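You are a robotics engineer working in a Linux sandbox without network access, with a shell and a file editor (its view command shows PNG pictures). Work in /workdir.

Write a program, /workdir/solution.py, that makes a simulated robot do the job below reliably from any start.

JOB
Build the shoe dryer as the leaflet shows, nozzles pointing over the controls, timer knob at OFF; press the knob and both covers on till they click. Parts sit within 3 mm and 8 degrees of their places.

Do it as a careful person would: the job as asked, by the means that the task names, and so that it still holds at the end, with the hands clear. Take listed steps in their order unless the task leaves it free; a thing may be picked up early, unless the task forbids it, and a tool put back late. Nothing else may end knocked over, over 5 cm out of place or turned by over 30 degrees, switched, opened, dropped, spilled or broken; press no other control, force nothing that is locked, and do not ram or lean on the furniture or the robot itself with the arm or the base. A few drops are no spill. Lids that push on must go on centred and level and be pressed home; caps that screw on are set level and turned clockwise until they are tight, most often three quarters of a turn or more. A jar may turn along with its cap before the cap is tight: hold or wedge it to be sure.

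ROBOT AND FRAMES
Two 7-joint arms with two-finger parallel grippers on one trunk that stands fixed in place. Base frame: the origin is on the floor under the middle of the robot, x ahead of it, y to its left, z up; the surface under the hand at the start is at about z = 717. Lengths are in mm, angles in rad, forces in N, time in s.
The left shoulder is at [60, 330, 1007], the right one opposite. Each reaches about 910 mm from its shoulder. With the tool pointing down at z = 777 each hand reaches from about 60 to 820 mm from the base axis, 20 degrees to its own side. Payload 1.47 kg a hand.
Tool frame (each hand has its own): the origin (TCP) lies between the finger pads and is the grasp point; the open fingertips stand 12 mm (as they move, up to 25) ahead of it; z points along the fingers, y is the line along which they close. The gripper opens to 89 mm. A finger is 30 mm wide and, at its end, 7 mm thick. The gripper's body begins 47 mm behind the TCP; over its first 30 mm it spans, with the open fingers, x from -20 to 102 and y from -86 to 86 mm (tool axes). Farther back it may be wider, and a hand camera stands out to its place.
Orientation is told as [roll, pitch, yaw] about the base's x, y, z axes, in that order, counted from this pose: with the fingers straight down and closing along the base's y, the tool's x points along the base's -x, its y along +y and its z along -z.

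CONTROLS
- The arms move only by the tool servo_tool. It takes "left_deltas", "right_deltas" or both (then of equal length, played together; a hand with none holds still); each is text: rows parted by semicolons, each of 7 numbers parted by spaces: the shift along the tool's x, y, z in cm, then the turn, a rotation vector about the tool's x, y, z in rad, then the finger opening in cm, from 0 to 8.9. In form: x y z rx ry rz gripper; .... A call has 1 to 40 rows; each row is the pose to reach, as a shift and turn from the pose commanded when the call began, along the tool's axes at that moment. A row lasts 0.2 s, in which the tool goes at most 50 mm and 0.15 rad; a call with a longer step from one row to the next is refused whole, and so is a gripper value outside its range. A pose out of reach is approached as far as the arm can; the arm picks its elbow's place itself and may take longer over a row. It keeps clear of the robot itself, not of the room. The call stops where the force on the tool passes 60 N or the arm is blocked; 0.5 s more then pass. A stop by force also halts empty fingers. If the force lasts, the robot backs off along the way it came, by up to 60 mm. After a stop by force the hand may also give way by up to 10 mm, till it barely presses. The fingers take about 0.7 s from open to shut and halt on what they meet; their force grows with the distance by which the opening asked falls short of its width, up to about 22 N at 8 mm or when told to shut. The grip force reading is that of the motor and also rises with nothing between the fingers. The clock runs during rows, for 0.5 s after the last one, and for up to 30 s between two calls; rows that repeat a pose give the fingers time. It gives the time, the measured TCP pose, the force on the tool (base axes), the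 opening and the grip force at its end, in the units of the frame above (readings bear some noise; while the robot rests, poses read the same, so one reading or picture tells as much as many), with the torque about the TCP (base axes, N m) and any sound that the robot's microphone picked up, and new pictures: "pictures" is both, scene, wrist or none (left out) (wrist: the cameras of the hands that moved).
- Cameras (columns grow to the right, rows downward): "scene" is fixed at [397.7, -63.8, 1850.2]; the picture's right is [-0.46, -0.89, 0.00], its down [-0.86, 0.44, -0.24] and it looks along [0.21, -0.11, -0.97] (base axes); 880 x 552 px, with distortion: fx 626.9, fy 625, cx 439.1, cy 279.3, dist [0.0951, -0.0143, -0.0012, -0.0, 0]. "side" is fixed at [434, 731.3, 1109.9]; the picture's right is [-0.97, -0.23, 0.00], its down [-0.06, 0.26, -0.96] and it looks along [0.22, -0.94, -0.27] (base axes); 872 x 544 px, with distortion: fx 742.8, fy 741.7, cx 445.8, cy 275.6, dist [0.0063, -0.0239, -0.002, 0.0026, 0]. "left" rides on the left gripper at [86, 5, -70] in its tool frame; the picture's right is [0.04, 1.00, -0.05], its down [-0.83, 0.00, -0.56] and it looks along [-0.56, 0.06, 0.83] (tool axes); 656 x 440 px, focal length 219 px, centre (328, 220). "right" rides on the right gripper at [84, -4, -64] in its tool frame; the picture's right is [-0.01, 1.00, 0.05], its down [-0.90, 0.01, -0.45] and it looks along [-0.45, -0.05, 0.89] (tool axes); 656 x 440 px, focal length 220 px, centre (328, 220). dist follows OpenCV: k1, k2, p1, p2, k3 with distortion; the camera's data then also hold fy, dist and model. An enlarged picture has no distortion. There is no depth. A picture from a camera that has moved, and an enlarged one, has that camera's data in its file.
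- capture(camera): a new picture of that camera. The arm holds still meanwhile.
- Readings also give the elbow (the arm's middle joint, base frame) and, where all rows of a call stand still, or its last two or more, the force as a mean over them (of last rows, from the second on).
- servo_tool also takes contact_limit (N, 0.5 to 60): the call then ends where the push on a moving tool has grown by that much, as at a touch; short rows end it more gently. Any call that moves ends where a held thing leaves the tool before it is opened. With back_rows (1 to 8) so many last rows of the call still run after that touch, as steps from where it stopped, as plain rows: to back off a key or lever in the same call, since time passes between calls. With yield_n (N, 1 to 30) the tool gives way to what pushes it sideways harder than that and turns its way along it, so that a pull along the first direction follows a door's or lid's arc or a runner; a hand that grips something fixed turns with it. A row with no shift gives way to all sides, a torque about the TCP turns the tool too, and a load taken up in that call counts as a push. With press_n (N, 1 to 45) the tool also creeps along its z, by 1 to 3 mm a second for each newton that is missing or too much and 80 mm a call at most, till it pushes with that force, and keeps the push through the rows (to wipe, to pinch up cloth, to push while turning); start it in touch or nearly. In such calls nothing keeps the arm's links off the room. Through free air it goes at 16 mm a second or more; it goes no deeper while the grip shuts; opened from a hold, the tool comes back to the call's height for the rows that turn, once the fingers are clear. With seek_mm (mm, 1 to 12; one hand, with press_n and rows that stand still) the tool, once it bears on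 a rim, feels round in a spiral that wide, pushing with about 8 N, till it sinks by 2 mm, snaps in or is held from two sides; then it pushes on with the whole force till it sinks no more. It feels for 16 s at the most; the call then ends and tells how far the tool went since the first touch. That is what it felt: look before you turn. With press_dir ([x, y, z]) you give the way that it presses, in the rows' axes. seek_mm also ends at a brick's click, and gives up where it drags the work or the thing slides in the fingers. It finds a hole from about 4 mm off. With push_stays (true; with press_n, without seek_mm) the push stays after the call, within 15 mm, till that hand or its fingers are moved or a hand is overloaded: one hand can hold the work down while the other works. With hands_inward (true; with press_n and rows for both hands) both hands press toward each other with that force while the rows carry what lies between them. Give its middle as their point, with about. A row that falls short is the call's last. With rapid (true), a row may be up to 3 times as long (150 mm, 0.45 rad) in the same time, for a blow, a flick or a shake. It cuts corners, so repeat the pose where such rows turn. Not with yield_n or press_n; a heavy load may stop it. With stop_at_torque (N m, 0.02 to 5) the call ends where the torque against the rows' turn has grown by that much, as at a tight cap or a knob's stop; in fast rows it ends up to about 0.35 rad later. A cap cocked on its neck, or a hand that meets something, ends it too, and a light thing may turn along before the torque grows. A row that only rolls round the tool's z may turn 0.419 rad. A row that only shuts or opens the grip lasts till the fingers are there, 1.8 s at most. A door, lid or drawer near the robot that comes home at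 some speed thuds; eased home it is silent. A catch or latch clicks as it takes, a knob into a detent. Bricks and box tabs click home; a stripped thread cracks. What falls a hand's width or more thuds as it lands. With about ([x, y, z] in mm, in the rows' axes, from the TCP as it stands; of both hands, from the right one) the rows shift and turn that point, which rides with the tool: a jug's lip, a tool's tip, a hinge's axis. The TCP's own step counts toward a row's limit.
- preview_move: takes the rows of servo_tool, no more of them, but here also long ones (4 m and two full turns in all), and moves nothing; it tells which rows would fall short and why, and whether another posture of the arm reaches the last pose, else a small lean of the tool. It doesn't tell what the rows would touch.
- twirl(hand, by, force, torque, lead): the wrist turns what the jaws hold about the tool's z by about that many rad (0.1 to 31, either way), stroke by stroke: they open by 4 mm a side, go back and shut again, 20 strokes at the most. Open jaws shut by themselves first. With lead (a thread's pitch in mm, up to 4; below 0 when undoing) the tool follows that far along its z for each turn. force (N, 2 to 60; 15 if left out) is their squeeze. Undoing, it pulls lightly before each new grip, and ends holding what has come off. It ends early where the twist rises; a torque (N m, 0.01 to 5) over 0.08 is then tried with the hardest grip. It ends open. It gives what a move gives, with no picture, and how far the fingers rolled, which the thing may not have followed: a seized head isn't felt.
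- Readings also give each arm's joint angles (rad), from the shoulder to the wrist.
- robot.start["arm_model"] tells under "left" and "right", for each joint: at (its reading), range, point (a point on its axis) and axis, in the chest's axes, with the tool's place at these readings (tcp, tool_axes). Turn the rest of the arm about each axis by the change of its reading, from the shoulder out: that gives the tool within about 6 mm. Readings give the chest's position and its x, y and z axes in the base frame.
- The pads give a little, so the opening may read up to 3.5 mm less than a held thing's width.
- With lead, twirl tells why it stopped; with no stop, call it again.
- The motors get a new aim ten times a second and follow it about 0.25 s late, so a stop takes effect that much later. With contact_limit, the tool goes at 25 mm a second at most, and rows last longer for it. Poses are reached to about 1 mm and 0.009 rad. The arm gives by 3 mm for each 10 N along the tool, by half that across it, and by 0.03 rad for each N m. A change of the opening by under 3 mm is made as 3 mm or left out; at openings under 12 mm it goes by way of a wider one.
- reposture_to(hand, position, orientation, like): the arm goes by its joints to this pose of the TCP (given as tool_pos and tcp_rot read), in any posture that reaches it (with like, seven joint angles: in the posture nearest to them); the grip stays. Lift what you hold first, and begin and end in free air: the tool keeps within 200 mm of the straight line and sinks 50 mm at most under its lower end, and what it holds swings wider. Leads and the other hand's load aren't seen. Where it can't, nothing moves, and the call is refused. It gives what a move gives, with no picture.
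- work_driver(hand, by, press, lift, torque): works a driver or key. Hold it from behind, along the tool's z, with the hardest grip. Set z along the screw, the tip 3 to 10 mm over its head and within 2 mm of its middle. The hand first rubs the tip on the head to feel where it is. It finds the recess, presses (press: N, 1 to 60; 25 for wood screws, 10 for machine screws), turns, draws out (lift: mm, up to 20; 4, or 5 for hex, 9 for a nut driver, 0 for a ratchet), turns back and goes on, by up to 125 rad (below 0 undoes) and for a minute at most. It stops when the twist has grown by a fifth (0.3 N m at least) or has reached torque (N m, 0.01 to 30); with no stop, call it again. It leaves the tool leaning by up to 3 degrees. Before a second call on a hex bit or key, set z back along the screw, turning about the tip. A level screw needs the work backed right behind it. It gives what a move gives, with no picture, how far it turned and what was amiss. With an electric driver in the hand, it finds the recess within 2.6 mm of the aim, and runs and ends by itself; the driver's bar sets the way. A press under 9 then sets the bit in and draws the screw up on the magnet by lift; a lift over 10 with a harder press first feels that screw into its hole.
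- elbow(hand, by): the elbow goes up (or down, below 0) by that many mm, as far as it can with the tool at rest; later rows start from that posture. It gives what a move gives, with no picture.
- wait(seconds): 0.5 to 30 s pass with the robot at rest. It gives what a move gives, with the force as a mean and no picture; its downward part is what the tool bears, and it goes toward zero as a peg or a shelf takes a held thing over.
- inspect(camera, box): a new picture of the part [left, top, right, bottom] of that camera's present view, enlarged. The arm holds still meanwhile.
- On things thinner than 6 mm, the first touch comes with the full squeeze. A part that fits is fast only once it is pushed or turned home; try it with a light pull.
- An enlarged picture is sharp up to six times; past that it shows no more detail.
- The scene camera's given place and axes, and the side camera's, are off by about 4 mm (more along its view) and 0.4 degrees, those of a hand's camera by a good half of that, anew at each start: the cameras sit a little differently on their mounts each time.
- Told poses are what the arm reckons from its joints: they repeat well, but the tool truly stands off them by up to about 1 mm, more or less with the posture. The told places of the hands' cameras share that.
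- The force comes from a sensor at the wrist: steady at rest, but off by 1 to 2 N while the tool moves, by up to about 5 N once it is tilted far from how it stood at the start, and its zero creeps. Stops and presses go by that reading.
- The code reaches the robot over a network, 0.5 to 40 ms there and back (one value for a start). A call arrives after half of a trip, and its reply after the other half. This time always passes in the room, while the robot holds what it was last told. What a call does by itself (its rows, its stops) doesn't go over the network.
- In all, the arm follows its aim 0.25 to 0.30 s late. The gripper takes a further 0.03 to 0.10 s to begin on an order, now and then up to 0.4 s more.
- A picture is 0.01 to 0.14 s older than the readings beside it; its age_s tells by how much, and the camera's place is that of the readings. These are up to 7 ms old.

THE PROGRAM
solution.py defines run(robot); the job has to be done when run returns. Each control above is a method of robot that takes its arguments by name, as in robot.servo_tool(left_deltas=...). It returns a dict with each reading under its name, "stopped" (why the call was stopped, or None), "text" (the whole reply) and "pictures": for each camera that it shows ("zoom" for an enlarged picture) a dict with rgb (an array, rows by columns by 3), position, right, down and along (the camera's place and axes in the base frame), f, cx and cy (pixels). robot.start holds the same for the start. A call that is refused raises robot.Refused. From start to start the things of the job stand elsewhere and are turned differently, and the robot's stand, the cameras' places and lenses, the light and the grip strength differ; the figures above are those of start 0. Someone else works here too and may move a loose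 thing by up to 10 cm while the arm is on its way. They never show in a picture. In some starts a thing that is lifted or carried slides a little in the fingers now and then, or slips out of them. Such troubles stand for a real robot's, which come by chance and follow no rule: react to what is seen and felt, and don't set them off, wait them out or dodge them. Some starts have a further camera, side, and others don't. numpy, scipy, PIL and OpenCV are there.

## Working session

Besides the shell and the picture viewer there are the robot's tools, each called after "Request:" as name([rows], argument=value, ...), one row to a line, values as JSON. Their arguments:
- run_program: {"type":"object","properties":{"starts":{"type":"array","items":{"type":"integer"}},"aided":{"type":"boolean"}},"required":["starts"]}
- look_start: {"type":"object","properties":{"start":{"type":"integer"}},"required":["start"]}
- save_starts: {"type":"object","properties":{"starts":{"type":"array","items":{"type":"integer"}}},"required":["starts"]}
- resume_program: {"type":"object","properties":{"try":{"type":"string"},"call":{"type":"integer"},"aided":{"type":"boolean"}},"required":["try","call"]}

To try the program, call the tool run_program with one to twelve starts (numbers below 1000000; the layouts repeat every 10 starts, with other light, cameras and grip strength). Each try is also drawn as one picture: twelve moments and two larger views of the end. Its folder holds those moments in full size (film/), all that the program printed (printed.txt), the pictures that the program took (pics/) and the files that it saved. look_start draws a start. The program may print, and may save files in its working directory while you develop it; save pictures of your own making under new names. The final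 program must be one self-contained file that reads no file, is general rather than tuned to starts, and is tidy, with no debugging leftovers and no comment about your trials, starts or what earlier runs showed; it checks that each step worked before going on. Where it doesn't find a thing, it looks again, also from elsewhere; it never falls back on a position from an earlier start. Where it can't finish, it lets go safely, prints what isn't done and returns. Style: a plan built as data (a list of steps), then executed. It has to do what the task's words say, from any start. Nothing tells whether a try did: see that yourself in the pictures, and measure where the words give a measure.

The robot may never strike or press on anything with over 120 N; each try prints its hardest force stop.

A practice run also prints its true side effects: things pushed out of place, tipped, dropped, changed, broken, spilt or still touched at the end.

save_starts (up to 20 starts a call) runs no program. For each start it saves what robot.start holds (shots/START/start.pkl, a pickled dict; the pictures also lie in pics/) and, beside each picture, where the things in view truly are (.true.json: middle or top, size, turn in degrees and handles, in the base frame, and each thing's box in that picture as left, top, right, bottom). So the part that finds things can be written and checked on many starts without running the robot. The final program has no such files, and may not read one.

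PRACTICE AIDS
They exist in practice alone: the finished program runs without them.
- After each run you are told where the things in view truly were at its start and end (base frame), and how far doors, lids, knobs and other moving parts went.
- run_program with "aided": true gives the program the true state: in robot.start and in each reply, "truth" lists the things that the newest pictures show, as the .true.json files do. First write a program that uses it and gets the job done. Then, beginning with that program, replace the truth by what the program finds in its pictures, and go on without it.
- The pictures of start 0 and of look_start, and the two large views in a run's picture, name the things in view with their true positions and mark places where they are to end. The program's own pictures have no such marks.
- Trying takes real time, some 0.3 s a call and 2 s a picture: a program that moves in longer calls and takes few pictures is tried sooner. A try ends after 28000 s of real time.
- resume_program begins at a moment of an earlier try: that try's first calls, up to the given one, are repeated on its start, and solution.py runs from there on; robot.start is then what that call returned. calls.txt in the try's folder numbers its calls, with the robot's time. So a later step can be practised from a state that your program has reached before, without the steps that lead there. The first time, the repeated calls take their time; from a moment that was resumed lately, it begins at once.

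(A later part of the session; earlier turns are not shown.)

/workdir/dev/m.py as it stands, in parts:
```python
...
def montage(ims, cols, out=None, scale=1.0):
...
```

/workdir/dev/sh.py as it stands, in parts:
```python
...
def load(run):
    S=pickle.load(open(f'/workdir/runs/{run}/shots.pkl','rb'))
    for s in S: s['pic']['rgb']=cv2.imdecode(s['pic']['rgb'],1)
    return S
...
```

```bash
cd /workdir && cat src/e_arm.py src/z_dev.py
```

```text
# ======================================================================================
# The hand and the arm
# ======================================================================================

PAD_HALF_WIDTH, PAD_LENGTH = 15.0, 38.0
WIDE_OPEN = 88.0
ROW_SHIFT, ROW_TURN, MOST_ROWS = 36.0, 0.13, 40


def fingertips(opening):
    """How far the fingertips stand ahead of the TCP; they swing on links 55 mm long."""
    return np.sqrt(55.0 ** 2 - (np.asarray(opening) / 2 - 9.0) ** 2) - 30.0


def finger_balls(opening):
    """Rows of x, y, z, radius that fill the fingers and their links, in the tool frame."""
    half, tip = opening / 2, fingertips(opening)
    balls = [(x, half + 3.3, tip - back, 3.3) for x in np.linspace(-12.3, 12.3, 6) for back in (3.2, 8, 14, 21, 28, 35)]
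    balls += [(x, half + 8, tip - back, 5) for x in (-3.5, 3.5) for back in (13, 20, 27, 34)]
    balls += [(x, half + 9.5, tip - 44, 8.5) for x in (-9, 0, 9)]
    balls += [(x, half / 2 + 14, tip - 57, 9) for x in (-8, 8)]
    balls += [(0, half + 22, tip - 58, 11), (0, 44 + 0.37 * opening, -37 - 0.3 * opening, 11)]
    return np.vstack([balls, np.array(balls) * [1, -1, 1, 1]])


PALM_BALLS = np.array([(x, y, -59, 14) for x in (-9, 9) for y in (-38, -19, 0, 19, 38)]
                      + [(0, y, -80, 27) for y in (-26, 0, 26)] + [(0, y, -110, 32) for y in (-20, 20)]
                      + [(-33, 0, z, 26) for z in (-92, -106)]
                      + [(0, 0, -145, 42), (0, 0, -180, 44), (0, 0, -215, 50), (0, 0, -255, 54)], float)


def hand_screen(opening):
    """The hand as its own camera sees it."""
    half, tip = opening / 2, fingertips(opening)
    solids = [box((-22, -51, -150), (22, 51, -46))]
    for side in (1, -1):
        for x, inner, outer, back, front in [(16.3, -0.3, 7.3, 40, -0.8), (9, 6, 14, 39, 7), (18, 0, 19, 52, 36),
                                             (12, 10, 43, 76, 44), (17, -10, 18, 76, 48)]:
            solids.append(box((-x, side * (half + inner), tip - back), (x, side * (half + outer), tip - front)))
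    return Shape(solids, spacing=0)


def lean_and_yaw(R):
    lean = swing(-Z, R[:, 2])
    return lean, heading((rot(-lean) @ R @ TOOL_DOWN)[:, 0])


def between(A, B, shares, extra_yaw=0.0):
    """Tool poses on the straight way from A to B; lean and yaw change evenly."""
    (lean_a, yaw_a), (lean_b, yaw_b) = lean_and_yaw(A[:3, :3]), lean_and_yaw(B[:3, :3])
    t = np.asarray(shares, float)[:, None]
    poses = np.tile(np.eye(4), (len(t), 1, 1))
    poses[:, :3, 3] = A[:3, 3] + t * (B[:3, 3] - A[:3, 3])
    yaws = yaw_a + t * (wrap(yaw_b - yaw_a) + extra_yaw)
    poses[:, :3, :3] = rot(lean_a + t * (lean_b - lean_a)) @ rot(yaws * Z) @ TOOL_DOWN
    return poses


def stroke(A, B, shift=ROW_SHIFT, turn=ROW_TURN, extra_yaw=0.0):
    """Poses from A (left out) to B in steps no longer than these, shorter at both ends."""
    probe = between(A, B, np.linspace(0, 1, 9), extra_yaw)
    distance, angle = 8 * np.max([gap(p, q) for p, q in zip(probe, probe[1:])], 0)
    count = int(np.ceil(max(distance / shift, angle / turn, 1e-6)))
    steps = np.r_[0.5, np.ones(count - 1), 0.5]
    return between(A, B, np.cumsum(steps) / count, extra_yaw)


class Dropped(Trouble):
    """The part has left the fingers."""


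class Arm:
    """One arm: what it can reach, the room it takes, and the calls that move it."""

    def __init__(self, robot, side):
        self.robot, self.side = robot, side
        model = robot.start["arm_model"][side]
        points, axes = np.array(model["point"]), unit(model["axis"])
        tool_z = np.array(model["tool_axes"])[2]
        self.shoulder = points[1] + robot.start["chest position"]
        self.upper_arm, self.forearm = length(points[3] - points[1]), length(points[5] - points[3])
        self.forearm_kink = np.arccos(abs(axes[4] @ unit(points[5] - points[3])))
        self.tool_length = (model["tcp"] - points[5]) @ tool_z
        self.wrist_offset = length(np.cross(model["tcp"] - points[5], tool_z))
        self.swivel_sense, self.roll_sense = np.sign(axes[0] @ Z), np.sign(axes[6] @ Z)
        self.heard = []
        self.note(robot.start)
        self.aim, self.asked_opening = self.pose, WIDE_OPEN
        self.lens = View(robot.start["pictures"][side])
        self.mount = inv(self.pose) @ self.lens.told
        self.correction = np.eye(4)
        camera = apply(self.mount, [0, 0, -13])
        bracket = [(*(camera + t * ([28, 0, -125] - camera)), 11) for t in (0.35, 0.55, 0.75)]
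        self.palm = np.vstack([PALM_BALLS, [(*camera, 25)], bracket])
        outward = np.sign(self.shoulder[1])
        self.home = pose(self.shoulder + [245, 60 * outward, 10], rot(Z * (np.pi + 1.2 * outward)) @ TOOL_DOWN)

    def note(self, reply):
        side = self.side
        turn = Rotation.from_euler("xyz", reply[f"{side}_tcp_rot"]).as_matrix()
        self.pose = pose(reply[f"{side}_tool_pos"], turn @ TOOL_DOWN)
        self.opening = reply[f"{side}_opening"]
        self.force = np.array(reply[f"{side}_wrist_force"])
        self.joints = np.array(reply[f"{side}_joint angles"])
        self.elbow = np.array(reply[f"{side}_elbow"])
        self.heard += [line for line in reply["text"].lower().splitlines() if "sound" in line]

    # ---- reach

    def posture(self, poses):
        """The elbow-up posture for each tool pose."""
        x, z, tcp = poses[:, :3, 0], poses[:, :3, 2], poses[:, :3, 3]
        flange = tcp - self.tool_length * z
        outward = unit((flange - self.shoulder) * [1, 1, 0])
        forearm = unit(outward - 0.3 * Z)
        full = self.upper_arm + self.forearm
        for _ in range(4):
            offset = unit(forearm - z * np.sum(forearm * z, 1, keepdims=True))
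            wrist = flange - self.wrist_offset * offset
            line = wrist - self.shoulder
            span = np.clip(length(line), 100, full - 1)
            rise = np.arctan2(line[:, 2], length(line[:, :2]))
            slope = rise - np.arccos((span ** 2 + self.forearm ** 2 - self.upper_arm ** 2) / (2 * span * self.forearm))
            outward = unit(line * [1, 1, 0])
            forearm = outward * np.cos(slope - self.forearm_kink)[:, None] + Z * np.sin(slope - self.forearm_kink)[:, None]
        elbow = wrist - self.forearm * (outward * np.cos(slope)[:, None] + Z * np.sin(slope)[:, None])
        hinge = np.cross(offset, z)
        return {"wrist": wrist, "elbow": elbow, "hinge": hinge, "slack": full - length(line),
                "bend": np.arccos(np.clip(np.sum(forearm * z, 1), -1, 1)),
                "twist": np.arccos(np.clip(np.sum(hinge * np.cross(Z, outward), 1), -1, 1)),
                "roll": np.arctan2(np.sum(x * hinge, 1), np.sum(x * offset, 1))}

    def strain(self, poses, leeway=0.0):
        """How awkward each pose is for the arm: 0 if easy, infinite if out of reach."""
        p = self.posture(poses)
        roll = np.abs(p["roll"])
        able = ((p["slack"] > 10 - 6 * leeway) & (p["slack"] < 420) & (p["bend"] > 0.3 - 0.2 * leeway)
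                & (p["bend"] < 2.3) & (p["twist"] < 1.7 + 0.3 * leeway) & (roll < 2.5 + 0.2 * leeway))
        cost = (np.clip((45 - p["slack"]) / 35, 0, 1) ** 2 + np.clip((roll - 1.8) / 0.9, 0, 1) ** 2
                + np.clip((0.6 - p["bend"]) / 0.3, 0, 1) ** 2 + 0.3 * np.clip(p["twist"] - 0.7, 0, 1))
        return np.where(able, cost, np.inf)

    def balls(self, poses, openings):
        """Centres (pose by ball) and radii of balls that fill the hand and the forearm."""
        sizes, which = np.unique(np.broadcast_to(openings, len(poses)), return_inverse=True)
        own = np.array([np.vstack([finger_balls(size), self.palm]) for size in sizes])[which]
        hand = np.einsum("nij,nbj->nbi", poses[:, :3, :3], own[..., :3]) + poses[:, None, :3, 3]
        p = self.posture(poses)
        arm = [p["wrist"] + t * (p["elbow"] - p["wrist"]) + aside * p["hinge"]
               for t, aside in [(0, -35), (0, 35), (0.2, -35), (0.2, 35), (0.4, 0), (0.6, 0), (0.8, 0)]]
        return np.hstack([hand, np.stack(arm, 1)]), np.r_[own[0, :, 3], 52, 52, 52, 52, 60, 65, 75]

    # ---- moving

    def follow(self, poses, opening=None, **options):
        """Runs the tool through these poses. Gives the reason if the call was stopped."""
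        if opening is not None:
            self.asked_opening = float(np.clip(opening, 0, WIDE_OPEN))
        for first in range(0, len(poses), MOST_ROWS):
            batch = poses[first:first + MOST_ROWS]
            steps = inv(self.aim) @ np.array(batch)
            rows = np.column_stack([steps[:, :3, 3] / 10, rotvec(steps[:, :3, :3]), [self.asked_opening / 10] * len(steps)])
            text = "; ".join(" ".join(f"{value:.4f}" for value in row) for row in rows)
            reply = self.robot.servo_tool(**{f"{self.side}_deltas": text}, **options)
            self.note(reply)
            log_move(self, batch, options, reply)  #DEV
            distance, angle = gap(batch[-1], self.pose)
            arrived = distance < 3 and angle < 0.03 and "press_n" not in options
            self.aim = batch[-1] if arrived and not reply["stopped"] else self.pose
            if reply["stopped"] and "left the tool" in reply["stopped"]:
                raise Dropped("the part slipped out of the fingers")
            if reply["stopped"] or not (arrived or "press_n" in options):
                return reply["stopped"] or "the tool fell short"
        return None

    def glide(self, target, step=ROW_SHIFT, opening=None, **options):
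        return self.follow(stroke(self.aim, target, step), opening, **options)

    def set_opening(self, opening):
        self.follow([self.aim], opening)

    def go_home_first(self):
        """From the pose of the start to the resting pose, unwinding the wrist on the way."""
        azimuth = heading(self.pose[:3, 3] - self.shoulder)
        unwound = pose(self.home[:3, 3], rot(Z * (np.pi + azimuth)) @ TOOL_DOWN)
        short_way = wrap(lean_and_yaw(unwound[:3, :3])[1] - lean_and_yaw(self.pose[:3, :3])[1])
        laps = np.round((-self.roll_sense * self.joints[6] - short_way) / (2 * np.pi))
        self.follow([*stroke(self.aim, unwound, extra_yaw=2 * np.pi * laps), *stroke(unwound, self.home)], 30)
        self.raise_elbow()

    def raise_elbow(self):
        """At the resting pose, brings the elbow back into the upright plane through the wrist."""
        if length(self.posture(self.pose[None])["elbow"][0] - self.elbow) < 35:
            return
        azimuth = heading(self.pose[:3, 3] - self.shoulder)
        like = [self.swivel_sense * azimuth, -0.6, 0, self.joints[3], 0, 1.2, self.joints[6]]
        angles = Rotation.from_matrix(self.pose[:3, :3] @ TOOL_DOWN).as_euler("xyz")
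        try:
            self.note(self.robot.reposture_to(hand=self.side, position=self.pose[:3, 3].tolist(),
                                              orientation=angles.tolist(), like=[float(q) for q in like]))
        except self.robot.Refused:
            return
        self.aim = self.pose
        log('reposture', self.side, self.joints, self.elbow, self.posture(self.pose[None])["elbow"][0])  #DEV

    # ---- seeing

    def photo(self, points=None, margin=8.0):
        """A picture of the hand's camera, enlarged on these points if any; None if they are out of view."""
        self.lens.told = self.pose @ self.mount
        self.lens.correct(self.correction)
        picture = take_picture(self.robot, self.side, self.lens, points, margin)
        return picture and Photo(picture, self.correction, [(hand_screen(self.opening), self.pose)])


def take_picture(robot, camera, lens, points=None, margin=0.0):
    if points is None:
        return robot.capture(camera=camera)["pictures"][camera]
    pixels = lens.project(points)
    border = margin * lens.f / max(lens.local(points)[:, 2].mean(), 30)
    low = np.clip(pixels.min(0) - border, 0, lens.size)
    high = np.clip(pixels.max(0) + border, 0, lens.size)
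    if (high - low).min() < 8:
        return None
    if ((high - low) / lens.size).max() > 0.85:
        return take_picture(robot, camera, lens)
    half = np.maximum(high - low, lens.size / 6) / 2
    middle = np.clip((low + high) / 2, half, lens.size - half)
    return robot.inspect(camera=camera, box=[int(v) for v in np.r_[middle - half, middle + half]])["pictures"]["zoom"]


import pickle, time, os, sys
np.set_printoptions(precision=2, suppress=True, linewidth=220)
T0 = time.time()
LOGFILE = 'log.txt'
def log(*a):
    line = '%4d ' % (time.time() - T0) + ' '.join('%.2f' % v if isinstance(v, (float, np.floating)) else str(v) for v in a)
    if LOGFILE is None: print(line)
    else:
        with open(LOGFILE, 'a') as f: print(line, file=f)
def log_move(arm, batch, options, reply):
    E = inv(batch[-1]) @ arm.pose
    extra = [l for l in reply['text'].splitlines() if not l.startswith(('left_', 'right_', 'chest', 'time', 'stopped'))]
    log('   #%s' % getattr(arm.robot, '_n', '?'), 't=%.0f' % reply['time'], arm.side[0], len(batch), {k: (np.round(v, 2).tolist()) for k, v in options.items()} or '', 'at', arm.pose[:3, 3].round(1), 'err', (arm.pose[:3, 3] - batch[-1][:3, 3]).round(1), '%.3f' % gap(batch[-1], arm.pose)[1],
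        'o', arm.opening, 'F', arm.force, 'elb %d' % length(arm.posture(arm.pose[None])['elbow'][0] - arm.elbow), reply['stopped'] or '', extra or '')
def pk(picture):
    p = dict(picture); p['rgb'] = cv2.imencode('.png', p['rgb'])[1]; return p
def show(T):
    return '%s yaw %.1f tilt %.1f' % (T[:3, 3].round(1), np.degrees(heading(T[:, 0])), np.degrees(np.arccos(np.clip(T[2, 2], -1, 1))))
def draw(ph, items, scale=1, others=()):
    im = cv2.resize(ph.rgb[..., ::-1], None, fx=scale, fy=scale, interpolation=cv2.INTER_AREA).copy()
    for shape, T in items:
        idx, tr = ph.lines_of(shape, T, others)
        for q, t in zip((ph.project(apply(T, shape.points[idx])) + 0.5) * scale - 0.5, tr):
            cv2.circle(im, tuple(np.round(q * 16).astype(int)), 12, (0, 255, 0) if t > 0.5 else (0, 255, 255), -1, cv2.LINE_AA, 4)
    return im
NSNAP = [0]
def snap(name, photos, items, others=()):
    if LOGFILE is None: return
    os.makedirs('ov', exist_ok=True)
    for ph in photos:
        NSNAP[0] += 1
        cv2.imwrite('ov/%03d_%s.jpg' % (NSNAP[0], name.replace(' ', '_')), draw(ph, items, 1, others))
    return NSNAP[0]
```

View /workdir/start0/pics/000_scene.png

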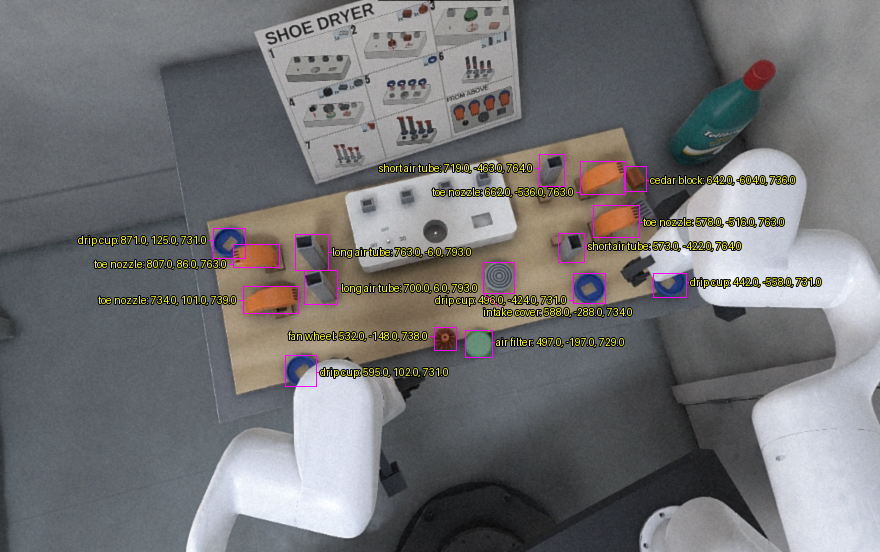

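View /workdir/start0/pics/000_side.png

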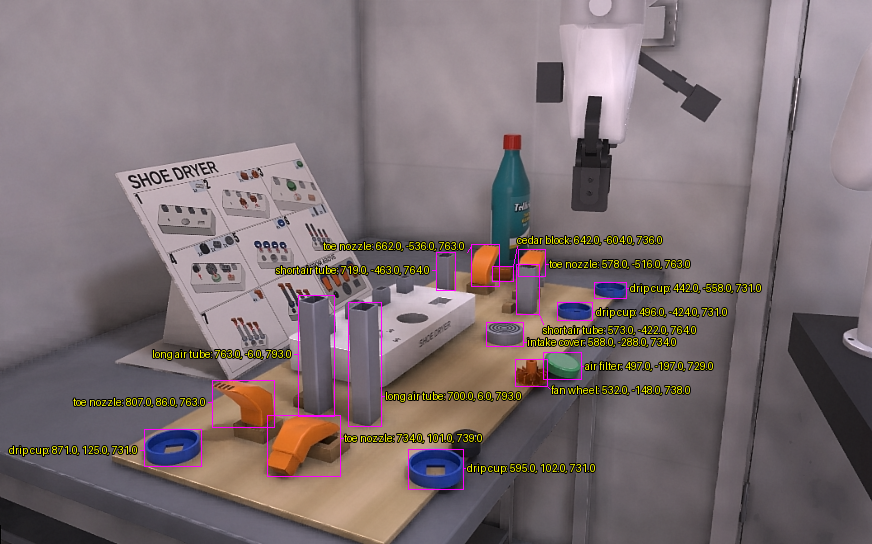

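```bash
cd /workdir && cat dev/lib.py dev/sh.py dev/m.py exp/arm0.py exp/e3.py; ls pics shots/0 shots/0/pics runs/005_start0 runs/005_start0/pics | head -120
```

```text
import sys,json,time,pickle; sys.path.insert(0,'/workdir/dev')
from sh import *
for f in ('a_geom','b_shape','d_edges'): exec(open(f'/workdir/src/{f}.py').read())
np.set_printoptions(precision=2,suppress=True,linewidth=200)
def draw(ph,items,scale=1,others=()):
    im=cv2.resize(ph.rgb[...,::-1],None,fx=scale,fy=scale,interpolation=cv2.INTER_CUBIC).copy()
    for shape,T in items:
        idx,tr=ph.lines_of(shape,T,others)
        for q,t in zip((ph.project(apply(T,shape.points[idx]))+0.5)*scale-0.5,tr):
            cv2.circle(im,tuple(np.round(q*16).astype(int)),14,(0,255,0) if t>0.5 else (0,255,255),-1,cv2.LINE_AA,4)
    return im
def shapefit(build,par,free,obs,poses,corr,fitcorr=False,reaches=(4,3,2,1.5,1,1,.7),flat=(),viewsig=0.4,others=lambda k:()):
    """obs: list of (photo, cam, posekey)"""
    par=dict(par); poses=dict(poses); corr=dict(corr); par0=dict(par)
    pk=list(poses); ck=list(corr) if fitcorr else []
    off=np.zeros((len(obs),6))
    def C(v): return pose(v[:3],rot(v[3:]/100))
    for reach in reaches:
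        sh=Shape(*build(par)); M=[]
        def verts(p):
            s,m=build(p)[:2]; return np.vstack([v for v,_ in s]+[r for r,_ in m])
        dV=[(verts({**par,k:par[k]+0.01})-sh.vertices)/0.01 for k in free]
        i,j,t=sh.ends; dP=np.array([d[i]*(1-t[:,None])+d[j]*t[:,None] for d in dV]).reshape(len(free),len(i),3)
        for n,(ph,cam,k) in enumerate(obs):
            ph.correct(C(corr[cam])@C(off[n])); idx,tr=ph.lines_of(sh,poses[k],others(k))
            if len(idx)<5: continue
            pl,cl=ph.match(sh,poses[k],idx,reach); M.append((n,idx,pl@ph.pose[:3,:3],np.sqrt(tr*cl)))
        nf=len(free)
        def un(x):
            ps={k:nudged(poses[k],x[nf+6*a:nf+6*a+6]*[1,1,1,.01,.01,.01],poses[k][:3,3]) for a,k in enumerate(pk)}
            o=nf+6*len(pk); cs=dict(corr); cs.update({k:corr[k]+x[o+6*a:o+6*a+6] for a,k in enumerate(ck)})
            return ps,cs,off+x[o+6*len(ck):].reshape(-1,6)
        def res(x):
            ps,cs,of=un(x); P=sh.points+np.tensordot(x[:nf],dP,1); r=[]
            for n,idx,pl,w in M:
                ph,cam,k=obs[n]; r.append(np.sum(pl*apply(inv(ph.told@C(cs[cam])@C(of[n]))@ps[k],P[idx]),1))
            pr=[(of/([viewsig]*3+[viewsig/4]*3)).ravel(),np.array([(par[k]+x[a]-par0[k])/3 for a,k in enumerate(free)])]+[cs[k]/[3,3,3,.5,.5,.5] for k in ck]+[ps[k][:2,2]*1000 for k in flat]+[x[nf:nf+6*len(pk)]/20]
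            return np.concatenate(r),np.concatenate(pr)
        x=np.zeros(nf+6*(len(pk)+len(ck)+len(obs))); W=np.concatenate([m[3] for m in M])
        r0,p0=res(x); J=[res(x+e*1e-3) for e in np.eye(len(x))]
        Jr=np.array([(a-r0)/1e-3 for a,b in J]).T; Jp=np.array([(b-p0)/1e-3 for a,b in J]).T
        for wd in (.6,.4,.3,.3):
            r=r0+Jr@x; w=W**2/(1+(r/max(wd*reach,.25))**2)**2/.5**2/max(1,reach)**2
            x=-np.linalg.solve(Jr.T@(Jr*w[:,None])+Jp.T@Jp,Jr.T@(w*r0)+Jp.T@p0)
        r=r0+Jr@x
        poses,corr,off=un(x)
        for a,k in enumerate(free): par[k]=round(float(par[k]+x[a]),2)
    print('median |r| %.3f'%np.median(np.abs(r[W>.5])),'off rms',off.std(0))
    for n,(ph,cam,k) in enumerate(obs): ph.correct(C(corr[cam])@C(off[n]))
    return par,poses,corr,Shape(*build(par))
class NS:
    def __init__(s,d): s.__dict__=dict(d)
def tip(o): return 12-42.04+np.sqrt(55**2-(o/2-8.985)**2)
def fingers(o):
    h,t=o/2,tip(o); B=[box((-22,-51,-150),(22,51,-46))]
    for s in (1,-1):
        for x,y0,y1,z0,z1 in [(16,-.3,7,-39,.5),(9,6,14,-39,-7),(17,1,18,-51,-38),(11,10,42,-75,-45),(17,-10,18,-75,-48)]:
            B.append(box((-x,min(s*(h+y0),s*(h+y1)),t+z0),(x,max(s*(h+y0),s*(h+y1)),t+z1)))
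    return Shape(B,spacing=0)
def ph(s): return Photo(s['pic'],screens=[(fingers(s['opening']),s['tool'])])
import sys,pickle,cv2,numpy as np
sys.path.insert(0,'/workdir/dev')
from m import montage
def load(run):
    S=pickle.load(open(f'/workdir/runs/{run}/shots.pkl','rb'))
    for s in S: s['pic']['rgb']=cv2.imdecode(s['pic']['rgb'],1)
    return S
def bgr(s): return s['pic']['rgb'][...,::-1].copy()
import sys, cv2, numpy as np
def montage(ims, cols, out=None, scale=1.0):
    ims=[cv2.imread(i) if isinstance(i,str) else i for i in ims]
    ims=[cv2.resize(i,None,fx=scale,fy=scale,interpolation=cv2.INTER_AREA if scale<1 else cv2.INTER_CUBIC) if scale!=1 else i for i in ims]
    h=max(i.shape[0] for i in ims); w=max(i.shape[1] for i in ims)
    rows=(len(ims)+cols-1)//cols
    M=np.zeros((rows*h,cols*w,3),np.uint8)
    for k,i in enumerate(ims):
        if i.ndim==2: i=cv2.cvtColor(i,cv2.COLOR_GRAY2BGR)
        M[k//cols*h:k//cols*h+i.shape[0],k%cols*w:k%cols*w+i.shape[1]]=i
    if out: cv2.imwrite(out,M)
    return M
if __name__=='__main__':
    montage(sys.argv[4:],int(sys.argv[2]),sys.argv[1],float(sys.argv[3]))

class Chain:
    def __init__(self, model, chest):
        self.at = np.array(model["at"])
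        self.low, self.high = np.array(model["range"]).T
        self.points = np.array(model["point"]) + chest
        self.axes = unit(model["axis"])
        self.tool = pose(np.array(model["tcp"]) + chest, Rotation.from_matrix(np.array(model["tool_axes"]).T).as_matrix())
        self.K = np.array([np.cross(np.eye(3), a) for a in self.axes])
    def forward(self, q):
        q = np.atleast_2d(q); n=len(q)
        R = np.tile(np.eye(3), (n, 1, 1)); t = np.zeros((n, 3))
        P=np.empty((n,7,3)); A=np.empty((n,7,3))
        for j in range(7):
            P[:, j] = R @ self.points[j] + t
            A[:, j] = R @ self.axes[j]
            d = (q[:, j] - self.at[j])[:, None, None]
            R = R @ (np.eye(3) + np.sin(d) * self.K[j] + (1 - np.cos(d)) * (self.K[j] @ self.K[j]))
            t = P[:, j] - R @ self.points[j]
        T = np.tile(np.eye(4), (n, 1, 1)); T[:, :3, :3] = R; T[:, :3, 3] = t
        return T @ self.tool, P, A

import pickle, time
class H:
    def __init__(s,robot,hand):
        s.r=robot; s.h=hand; s.note(robot.start); s.cmd=s.T.copy(); s.open=89
        s.chain=Chain(robot.start['arm_model'][hand],np.array(robot.start['chest position']))
        s.mount=inv(s.T)@View(robot.start['pictures'][hand]).told
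        s.yaw=0; s.lean=np.zeros(3)
    def note(s,r):
        s.last=r; s.T=pose(r[s.h+'_tool_pos'],Rotation.from_euler('xyz',r[s.h+'_tcp_rot']).as_matrix()@TOOL_DOWN); s.q=np.array(r[s.h+'_joint angles'])
    def send(s,Ts,**kw):
        for i in range(0,len(Ts),40):
            rows=[]
            for T in Ts[i:i+40]:
                D=inv(s.cmd)@T
                rows.append(' '.join('%.4f'%v for v in [*D[:3,3]/10,*rotvec(D[:3,:3]),s.open/10]))
            t=time.time(); t0=s.last['time']
            r=s.r.servo_tool(**{s.h+'_deltas':';'.join(rows)},**kw); s.note(r)
            E=inv(T)@s.T
            log(s.h,'rows',len(rows),'real %.1f sim %.1f'%(time.time()-t,r['time']-t0),'err',E[:3,3].round(1),rotvec(E[:3,:3]).round(3),'q',s.q.round(2),'fk',(s.chain.forward(s.q)[0][0,:3,3]-s.T[:3,3]).round(1),r['stopped'])
            s.cmd=T if gap(T,s.T)[0]<3 and not r['stopped'] else s.T.copy()
        return r
    def go(s,p,yaw=None,lean=(0,0),**kw):
        """lean: the tool's z leans toward this xy direction by its length in degrees"""
        yaw=s.yaw if yaw is None else np.radians(yaw)
        lean=np.cross(-Z,np.radians([*lean,0]))
        p=np.array(p,float); p0=s.cmd[:3,3]
        n=int(max(length(p-p0)/40,(abs(yaw-s.yaw)+length(lean-s.lean))/0.13))+1
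        Ts=[pose(p0+(p-p0)*t,rot(s.lean+(lean-s.lean)*t)@rot(Z*(s.yaw+(yaw-s.yaw)*t))@TOOL_DOWN) for t in np.arange(1,n+1)/n]
        s.yaw=yaw; s.lean=lean
        return s.send(Ts+[Ts[-1]],**kw)
    def shot(s,tag,c=None,rad=50,cam=None):
        cam=cam or s.h
        if c is None: p=s.r.capture(camera=cam)['pictures'][cam]
        else:
            v=View(s.r.start['pictures'][cam])
            if cam==s.h: v.told=s.T@s.mount; v.correct(np.eye(4))
            uv=v.project(np.array(c)+rad*np.vstack([np.eye(3),-np.eye(3)]))
            lo=np.clip(uv.min(0),0,v.size-10); hi=np.clip(uv.max(0),lo+10,v.size)
            p=s.r.inspect(camera=cam,box=[int(x) for x in (*lo,*hi)])['pictures']['zoom']
        p=dict(p); p['rgb']=cv2.imencode('.png',p['rgb'])[1]
        SHOTS.append(dict(tag=tag,cam=cam,pic=p,tool=s.T.copy(),q=s.q,opening=s.last[s.h+'_opening'],c=c,reading={k:v for k,v in s.last.items() if k not in('pictures','text')}))
SHOTS=[]
def dump(): pickle.dump(SHOTS,open('shots.pkl','wb'))
def log(*a):
    with open('log.txt','a') as f: print(*a,file=f)
def sees(H,c,rad):
    v=View(H.r.start['pictures'][H.h]); v.told=H.T@H.mount; v.correct(np.eye(4))
    uv=v.project(np.array(c)+0.6*rad*np.vstack([np.eye(3),-np.eye(3)]))
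    return v.shows(uv).all() and uv[:,1].max()<380 and length(v.eye-c)<380

def tip(o): return 12-42.04+np.sqrt(55**2-(o/2-8.985)**2)
def run(robot):
    R=H(robot,'right'); L=H(robot,'left')
    def show(A,name,p,w,yaw,at,shows,o=None):
        g=np.array([p[0],p[1],p[2]+tip(w)])
        A.open=o or w+16; A.go([p[0],p[1],930],yaw); A.go(g+[0,0,30],yaw); A.go(g,yaw,contact_limit=8)
        A.open=0; A.send([A.cmd]*3); log(name,'opening',A.last[A.h+'_opening'],A.last[A.h+'_grasp_force'],A.last[A.h+'_wrist_force'])
        A.go(g+[0,0,30],yaw); A.go([p[0],p[1],930],yaw); A.shot(name+'_own',A.T[:3,3]-[0,0,22],45)
        for y,lean in shows:
            A.go(at,y,lean); A.shot(name,apply(A.T,[0,0,25]),65 if 'noz' in name else 40,'side')
        log(name,'opening',A.last[A.h+'_opening'])
        A.go([p[0],p[1],930],yaw); A.go(g+[0,0,30],yaw); A.go(g,yaw,contact_limit=5); log(A.last['text'][:100])
        A.open=w+16; A.send([A.cmd]*3); A.go([p[0],p[1],930],yaw)
    try:
        at=[540,280,980]; sh=[(103,(3.5,-15)),(103,(-10,40))]
        show(L,'knob',[576,50,729],30,80,at,sh)
        show(L,'fan',[532,-148,741],14,100,at,sh)
        show(L,'filter',[497,-197,725],48,180,at,sh)
        show(L,'cup',[595,102,728],54,80,at,sh)
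        show(L,'nozb',[742,143,730],23,78,at,[(193,(3.5,-15)),(193,(-10,40)),(103,(-10,45)),(283,(-10,45)),(283,(10,-45))],50)
        L.go([450,500,1000],90)
        at=[600,-50,930]
        show(R,'cover',[588,-288,729],55,180,at,sh)
        show(R,'lid',[580,-580,729],35,170,at,sh,54) if 0 else None
        show(R,'nozc',[581,-503,752],35,257,at,[(193,(3.5,-15)),(193,(-10,40)),(103,(3.5,-15)),(283,(3.5,-15))],56)
    finally: dump()
pics:

runs/005_start0:
calls.txt
film
film.png
log.txt
pics
printed.txt
shots.pkl
solution.py

runs/005_start0/pics:
000_left.json
000_left.png
000_right.json
000_right.png
000_scene.json
000_scene.png
000_side.json
000_side.png
008_zoom.json
008_zoom.png
011_zoom.json
011_zoom.png
013_zoom.json
013_zoom.png
028_zoom.json
028_zoom.png
031_zoom.json
031_zoom.png
033_zoom.json
033_zoom.png
048_zoom.json
048_zoom.png
051_zoom.json
051_zoom.png
053_zoom.json
053_zoom.png
069_zoom.json
069_zoom.png
071_zoom.json
071_zoom.png
073_zoom.json
073_zoom.png
088_zoom.json
088_zoom.png
091_zoom.json
091_zoom.png
093_zoom.json
093_zoom.png
095_zoom.json
095_zoom.png
098_zoom.json
098_zoom.png
100_zoom.json
100_zoom.png
116_zoom.json
116_zoom.png
118_zoom.json
118_zoom.png

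shots/0:
pics
start.pkl

shots/0/pics:
000_left.json
000_left.png
000_left.true.json
000_right.json
000_right.png
000_right.true.json
000_scene.json
000_scene.png
000_scene.true.json
000_side.json
000_side.png
000_side.true.json
```

```bash
cd /workdir && cat > build.sh <<'EOF'
#!/bin/bash
# build.sh dev [extra files...] | final
cd /workdir
if [ "$1" = final ]; then
  cat $(ls src/[a-y]_*.py) | grep -v '#DEV$' > solution.py
else
  shift
  cat $(ls src/[a-y]_*.py) src/z_dev.py "$@" > solution.py
fi
python3 -m py_compile solution.py && wc -l solution.py
EOF
chmod +x build.sh
python3 - <<'EOF'
import sys; sys.path.insert(0,'/workdir/dev')
from m import montage
montage([f'/workdir/shots/{i}/pics/000_scene.png' for i in range(10)]+[f'/workdir/shots/{i}/pics/000_scene.png' for i in (13,17)],3,'/workdir/v/a.png',0.75)
EOF
```

```text
(no output)
```

View /workdir/v/a.png

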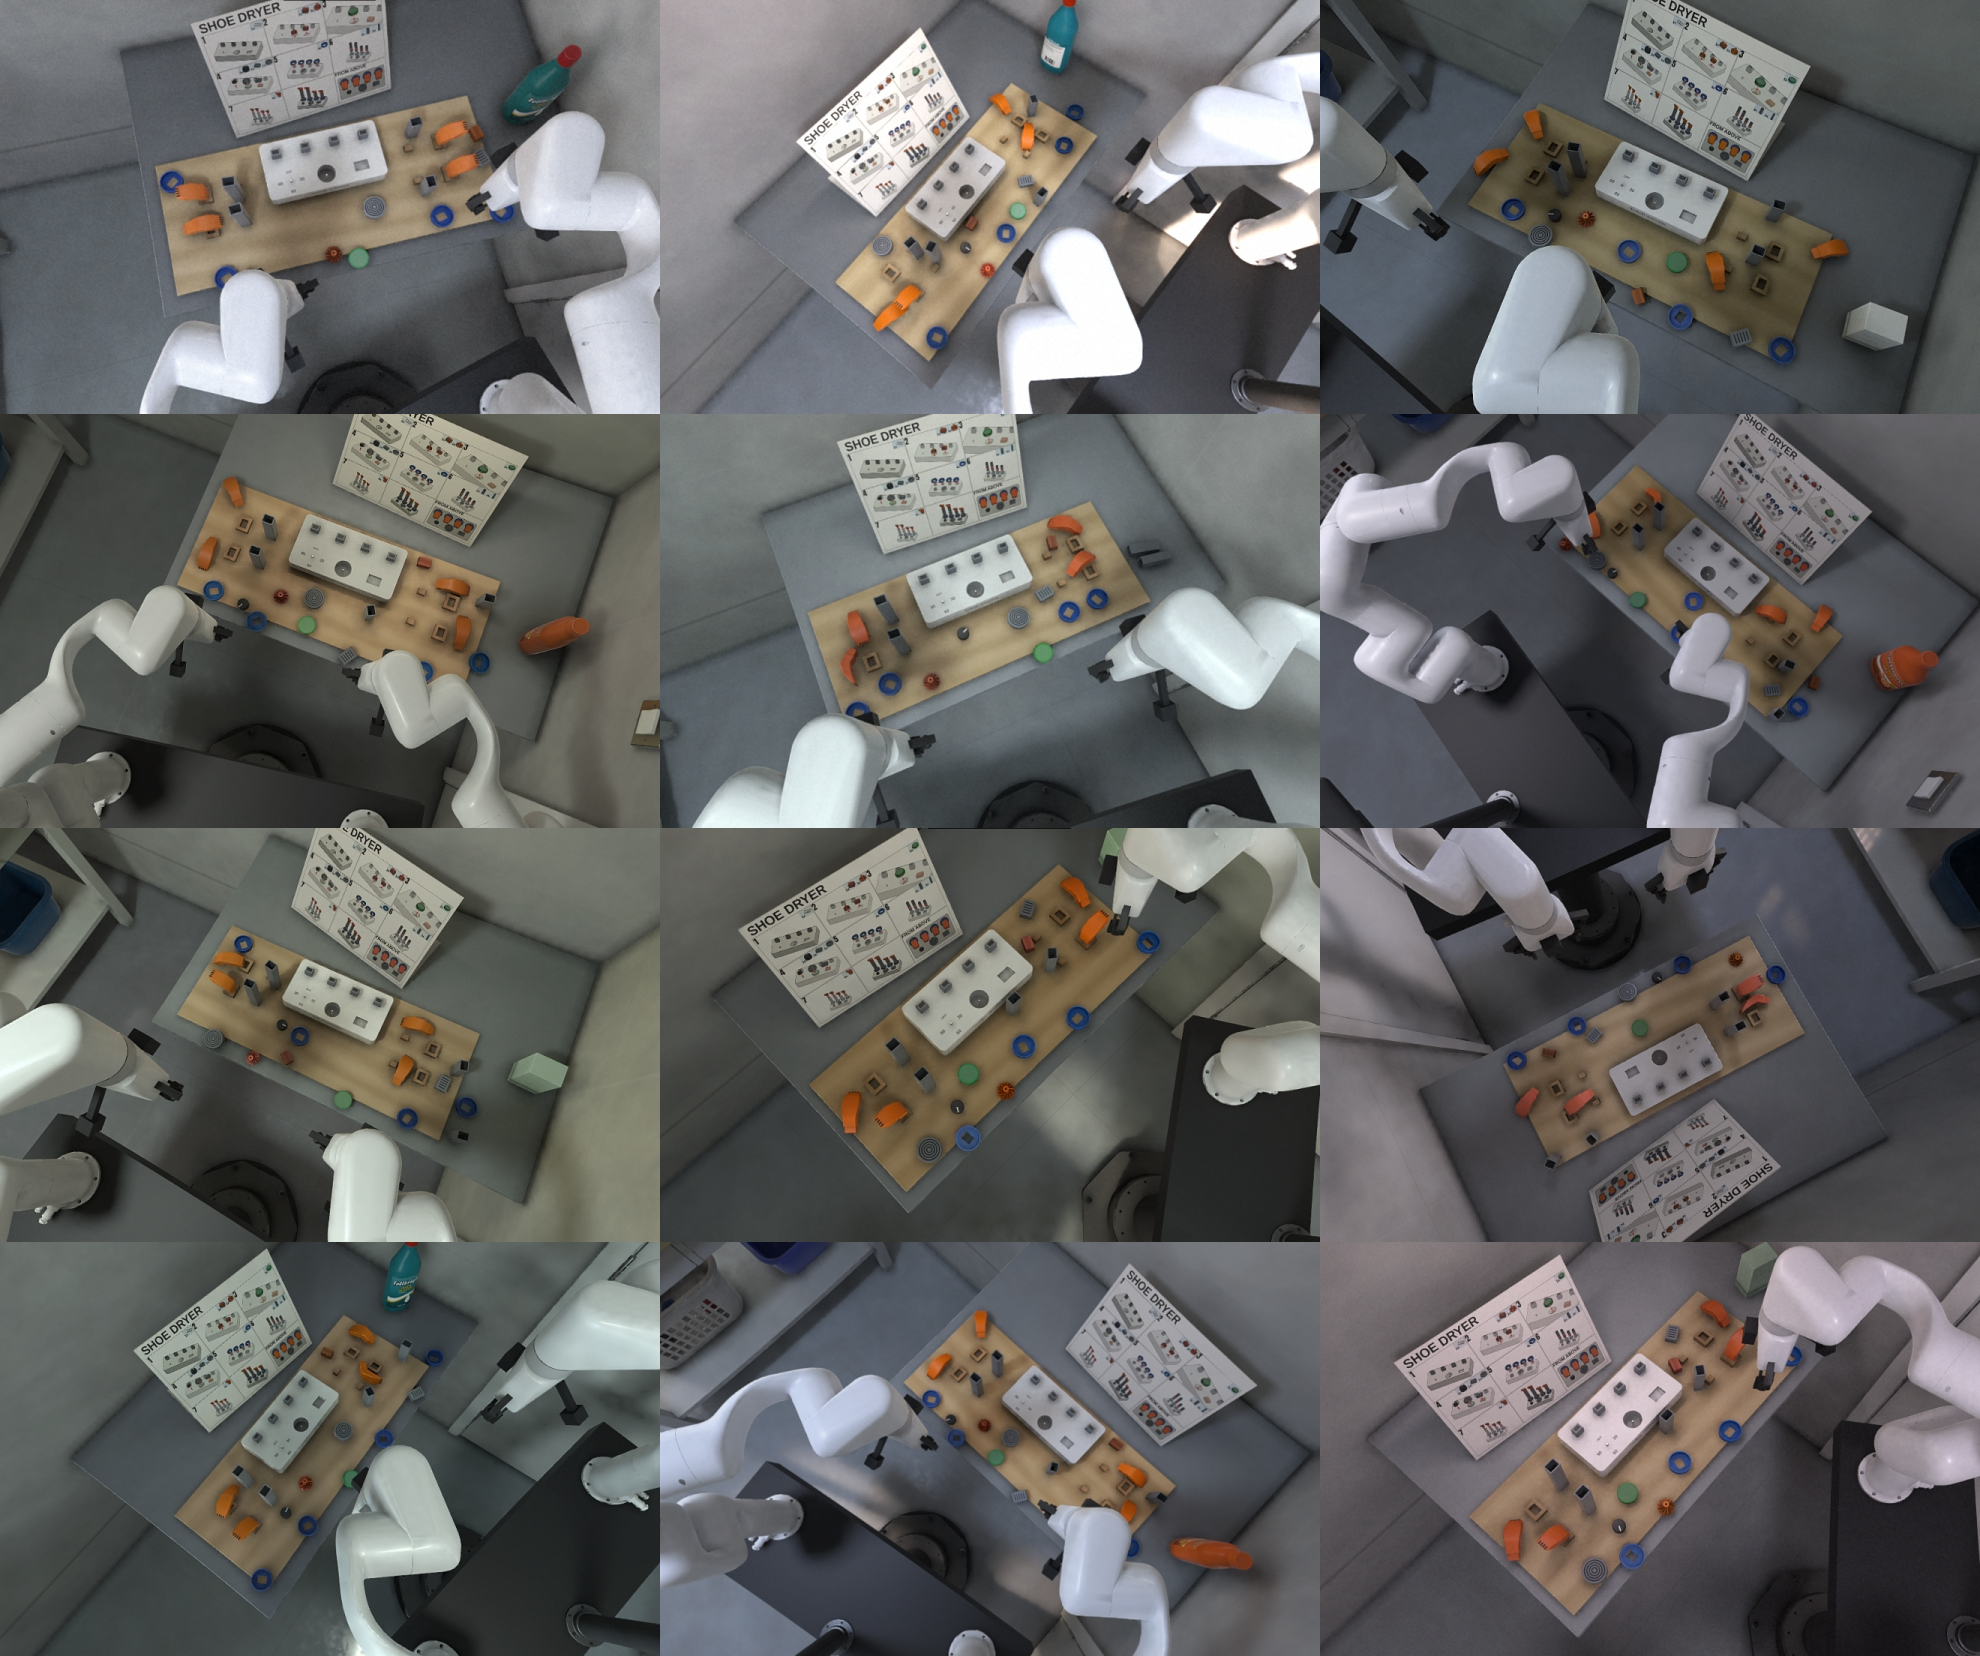

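```bash
cd /workdir && python3 - <<'EOF'
import pickle
s=pickle.load(open('shots/3/start.pkl','rb'))
print({k:(v if k not in('pictures','arm_model','text') else '..') for k,v in s.items()})
print(s['text'])
print(s['arm_model']['right'])
print({k:v for k,v in s['pictures']['scene'].items() if k!='rgb'})
import sys; sys.path.insert(0,'dev')
from sh import *
S=load('003_start0')
for x in S[:6]: print(x['tag'],x['cam'],x['pic']['rgb'].shape,{k:v for k,v in x['pic'].items() if k in('f','cx','cy','fy','age_s')})
EOF
head -12 runs/003_start0/calls.txt | cut -c1-200
```

```text
{'stopped': None, 'text': '..', 'time': 0.0, 'left_tool_pos': [442.2, 138.0, 1006.5], 'left_tcp_rot': [0.002, -0.001, 0.002], 'left_wrist_force': [0.0, 0.0, 0.0], 'left_ft_torque': [0.0, 0.0, 0.0], 'left_opening': 89.0, 'left_grasp_force': 0.0, 'left_joint angles': [0.815, -0.173, -0.325, 2.101, -0.061, 1.204, -2.623], 'left_elbow': [70.9, 341.9, 1304.1], 'right_tool_pos': [414.3, -268.3, 1035.1], 'right_tcp_rot': [0.0, 0.0, 0.0], 'right_wrist_force': [0.0, 0.0, 0.0], 'right_ft_torque': [0.0, 0.0, 0.0], 'right_opening': 89.0, 'right_grasp_force': 0.0, 'right_joint angles': [1.445, -0.813, -0.906, 2.197, -0.609, 1.531, -2.388], 'right_elbow': [77.2, -524.0, 1232.0], 'chest position': [0.1, 0.0, 1007.0], 'chest axes': [[1.0, 0.0004, 0.0], [-0.0004, 1.0, 0.0], [0.0, 0.0, 1.0]], 'pictures': '..', 'arm_model': '..'}
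time: 0.0
left_tool_pos: [442.2, 138.0, 1006.5]
left_tcp_rot: [0.002, -0.001, 0.002]
left_wrist_force: [0.0, 0.0, 0.0]
left_ft_torque: [0.0, 0.0, 0.0]
left_opening: 89.0
left_grasp_force: 0.0
left_joint angles: [0.815, -0.173, -0.325, 2.101, -0.061, 1.204, -2.623]
left_elbow: [70.9, 341.9, 1304.1]
right_tool_pos: [414.3, -268.3, 1035.1]
right_tcp_rot: [0.0, 0.0, 0.0]
right_wrist_force: [0.0, 0.0, 0.0]
right_ft_torque: [0.0, 0.0, 0.0]
right_opening: 89.0
right_grasp_force: 0.0
right_joint angles: [1.445, -0.813, -0.906, 2.197, -0.609, 1.531, -2.388]
right_elbow: [77.2, -524.0, 1232.0]
chest position: [0.1, 0.0, 1007.0]
chest axes: [[1.0, 0.0004, 0.0], [-0.0004, 1.0, 0.0], [0.0, 0.0, 1.0]]
{'at': [1.44531, -0.81332, -0.90548, 2.19772, -0.60842, 1.53048, -2.38813], 'range': [[-3.05433, 3.05433], [-2.02458, 2.05949], [-3.05433, 3.05433], [-0.05236, 3.15905], [-3.05433, 3.05433], [-1.65806, 3.10669], [-3.05433, 3.05433]], 'point': [[60.0, -330.0, 0.0], [60.0, -330.0, 0.0], [33.4, -541.2, 201.3], [77.1, -524.3, 224.9], [358.8, -320.6, 274.7], [358.8, -320.6, 274.7], [414.2, -268.5, 177.8]], 'axis': [[0.0, 0.0, 1.0], [-0.9921, 0.1251, 0.0], [-0.0909, -0.7209, 0.6871], [-0.5449, 0.6135, 0.5716], [0.7284, 0.684, -0.0399], [-0.6845, 0.729, 0.0006], [-0.0001, 0.0008, -1.0]], 'slides': [False, False, False, False, False, False, False], 'tcp': [414.2, -268.4, 28.0], 'tool_axes': [[-1.0, -0.0005, 0.0001], [-0.0005, 1.0, 0.0008], [-0.0001, 0.0008, -1.0]]}
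{'position': array([ 318.8, -149.9, 2198.9]), 'right': array([ 0.2138, -0.9769,  0.    ]), 'down': array([-0.9612, -0.2104, -0.1785]), 'along': array([ 0.1744,  0.0382, -0.9839]), 'f': 740.1, 'cx': 418.4, 'cy': 269.3, 'fy': 741.2, 'dist': array([ 0.1   , -0.0234,  0.    , -0.0004,  0.    ]), 'model': 'radial', 'age_s': 0.115}
grip side (545, 872, 3) {'f': 1599.7, 'cx': 299.3, 'cy': 470.6, 'age_s': 0.119}
gripw side (545, 872, 3) {'f': 1162.5, 'cx': 314.6, 'cy': 431.2, 'age_s': 0.112}
grip side (545, 872, 3) {'f': 1599.7, 'cx': 299.3, 'cy': 470.6, 'age_s': 0.086}
gripw side (545, 872, 3) {'f': 1162.5, 'cx': 314.6, 'cy': 431.2, 'age_s': 0.079}
own left (440, 656, 3) {'f': 218.7, 'cx': 328.0, 'cy': 220.0, 'age_s': 0.049}
grip side (545, 872, 3) {'f': 1599.7, 'cx': 299.3, 'cy': 470.6, 'age_s': 0.064}
1 2.4 s servo_tool
2 3.4 s servo_tool
3 4.5 s servo_tool
4 4.6 s inspect
5 4.6 s inspect
6 5.8 s servo_tool
7 7.0 s servo_tool
8 8.1 s servo_tool
9 9.3 s servo_tool
10 10.4 s servo_tool
11 11.6 s servo_tool
12 14.2 s servo_tool
```

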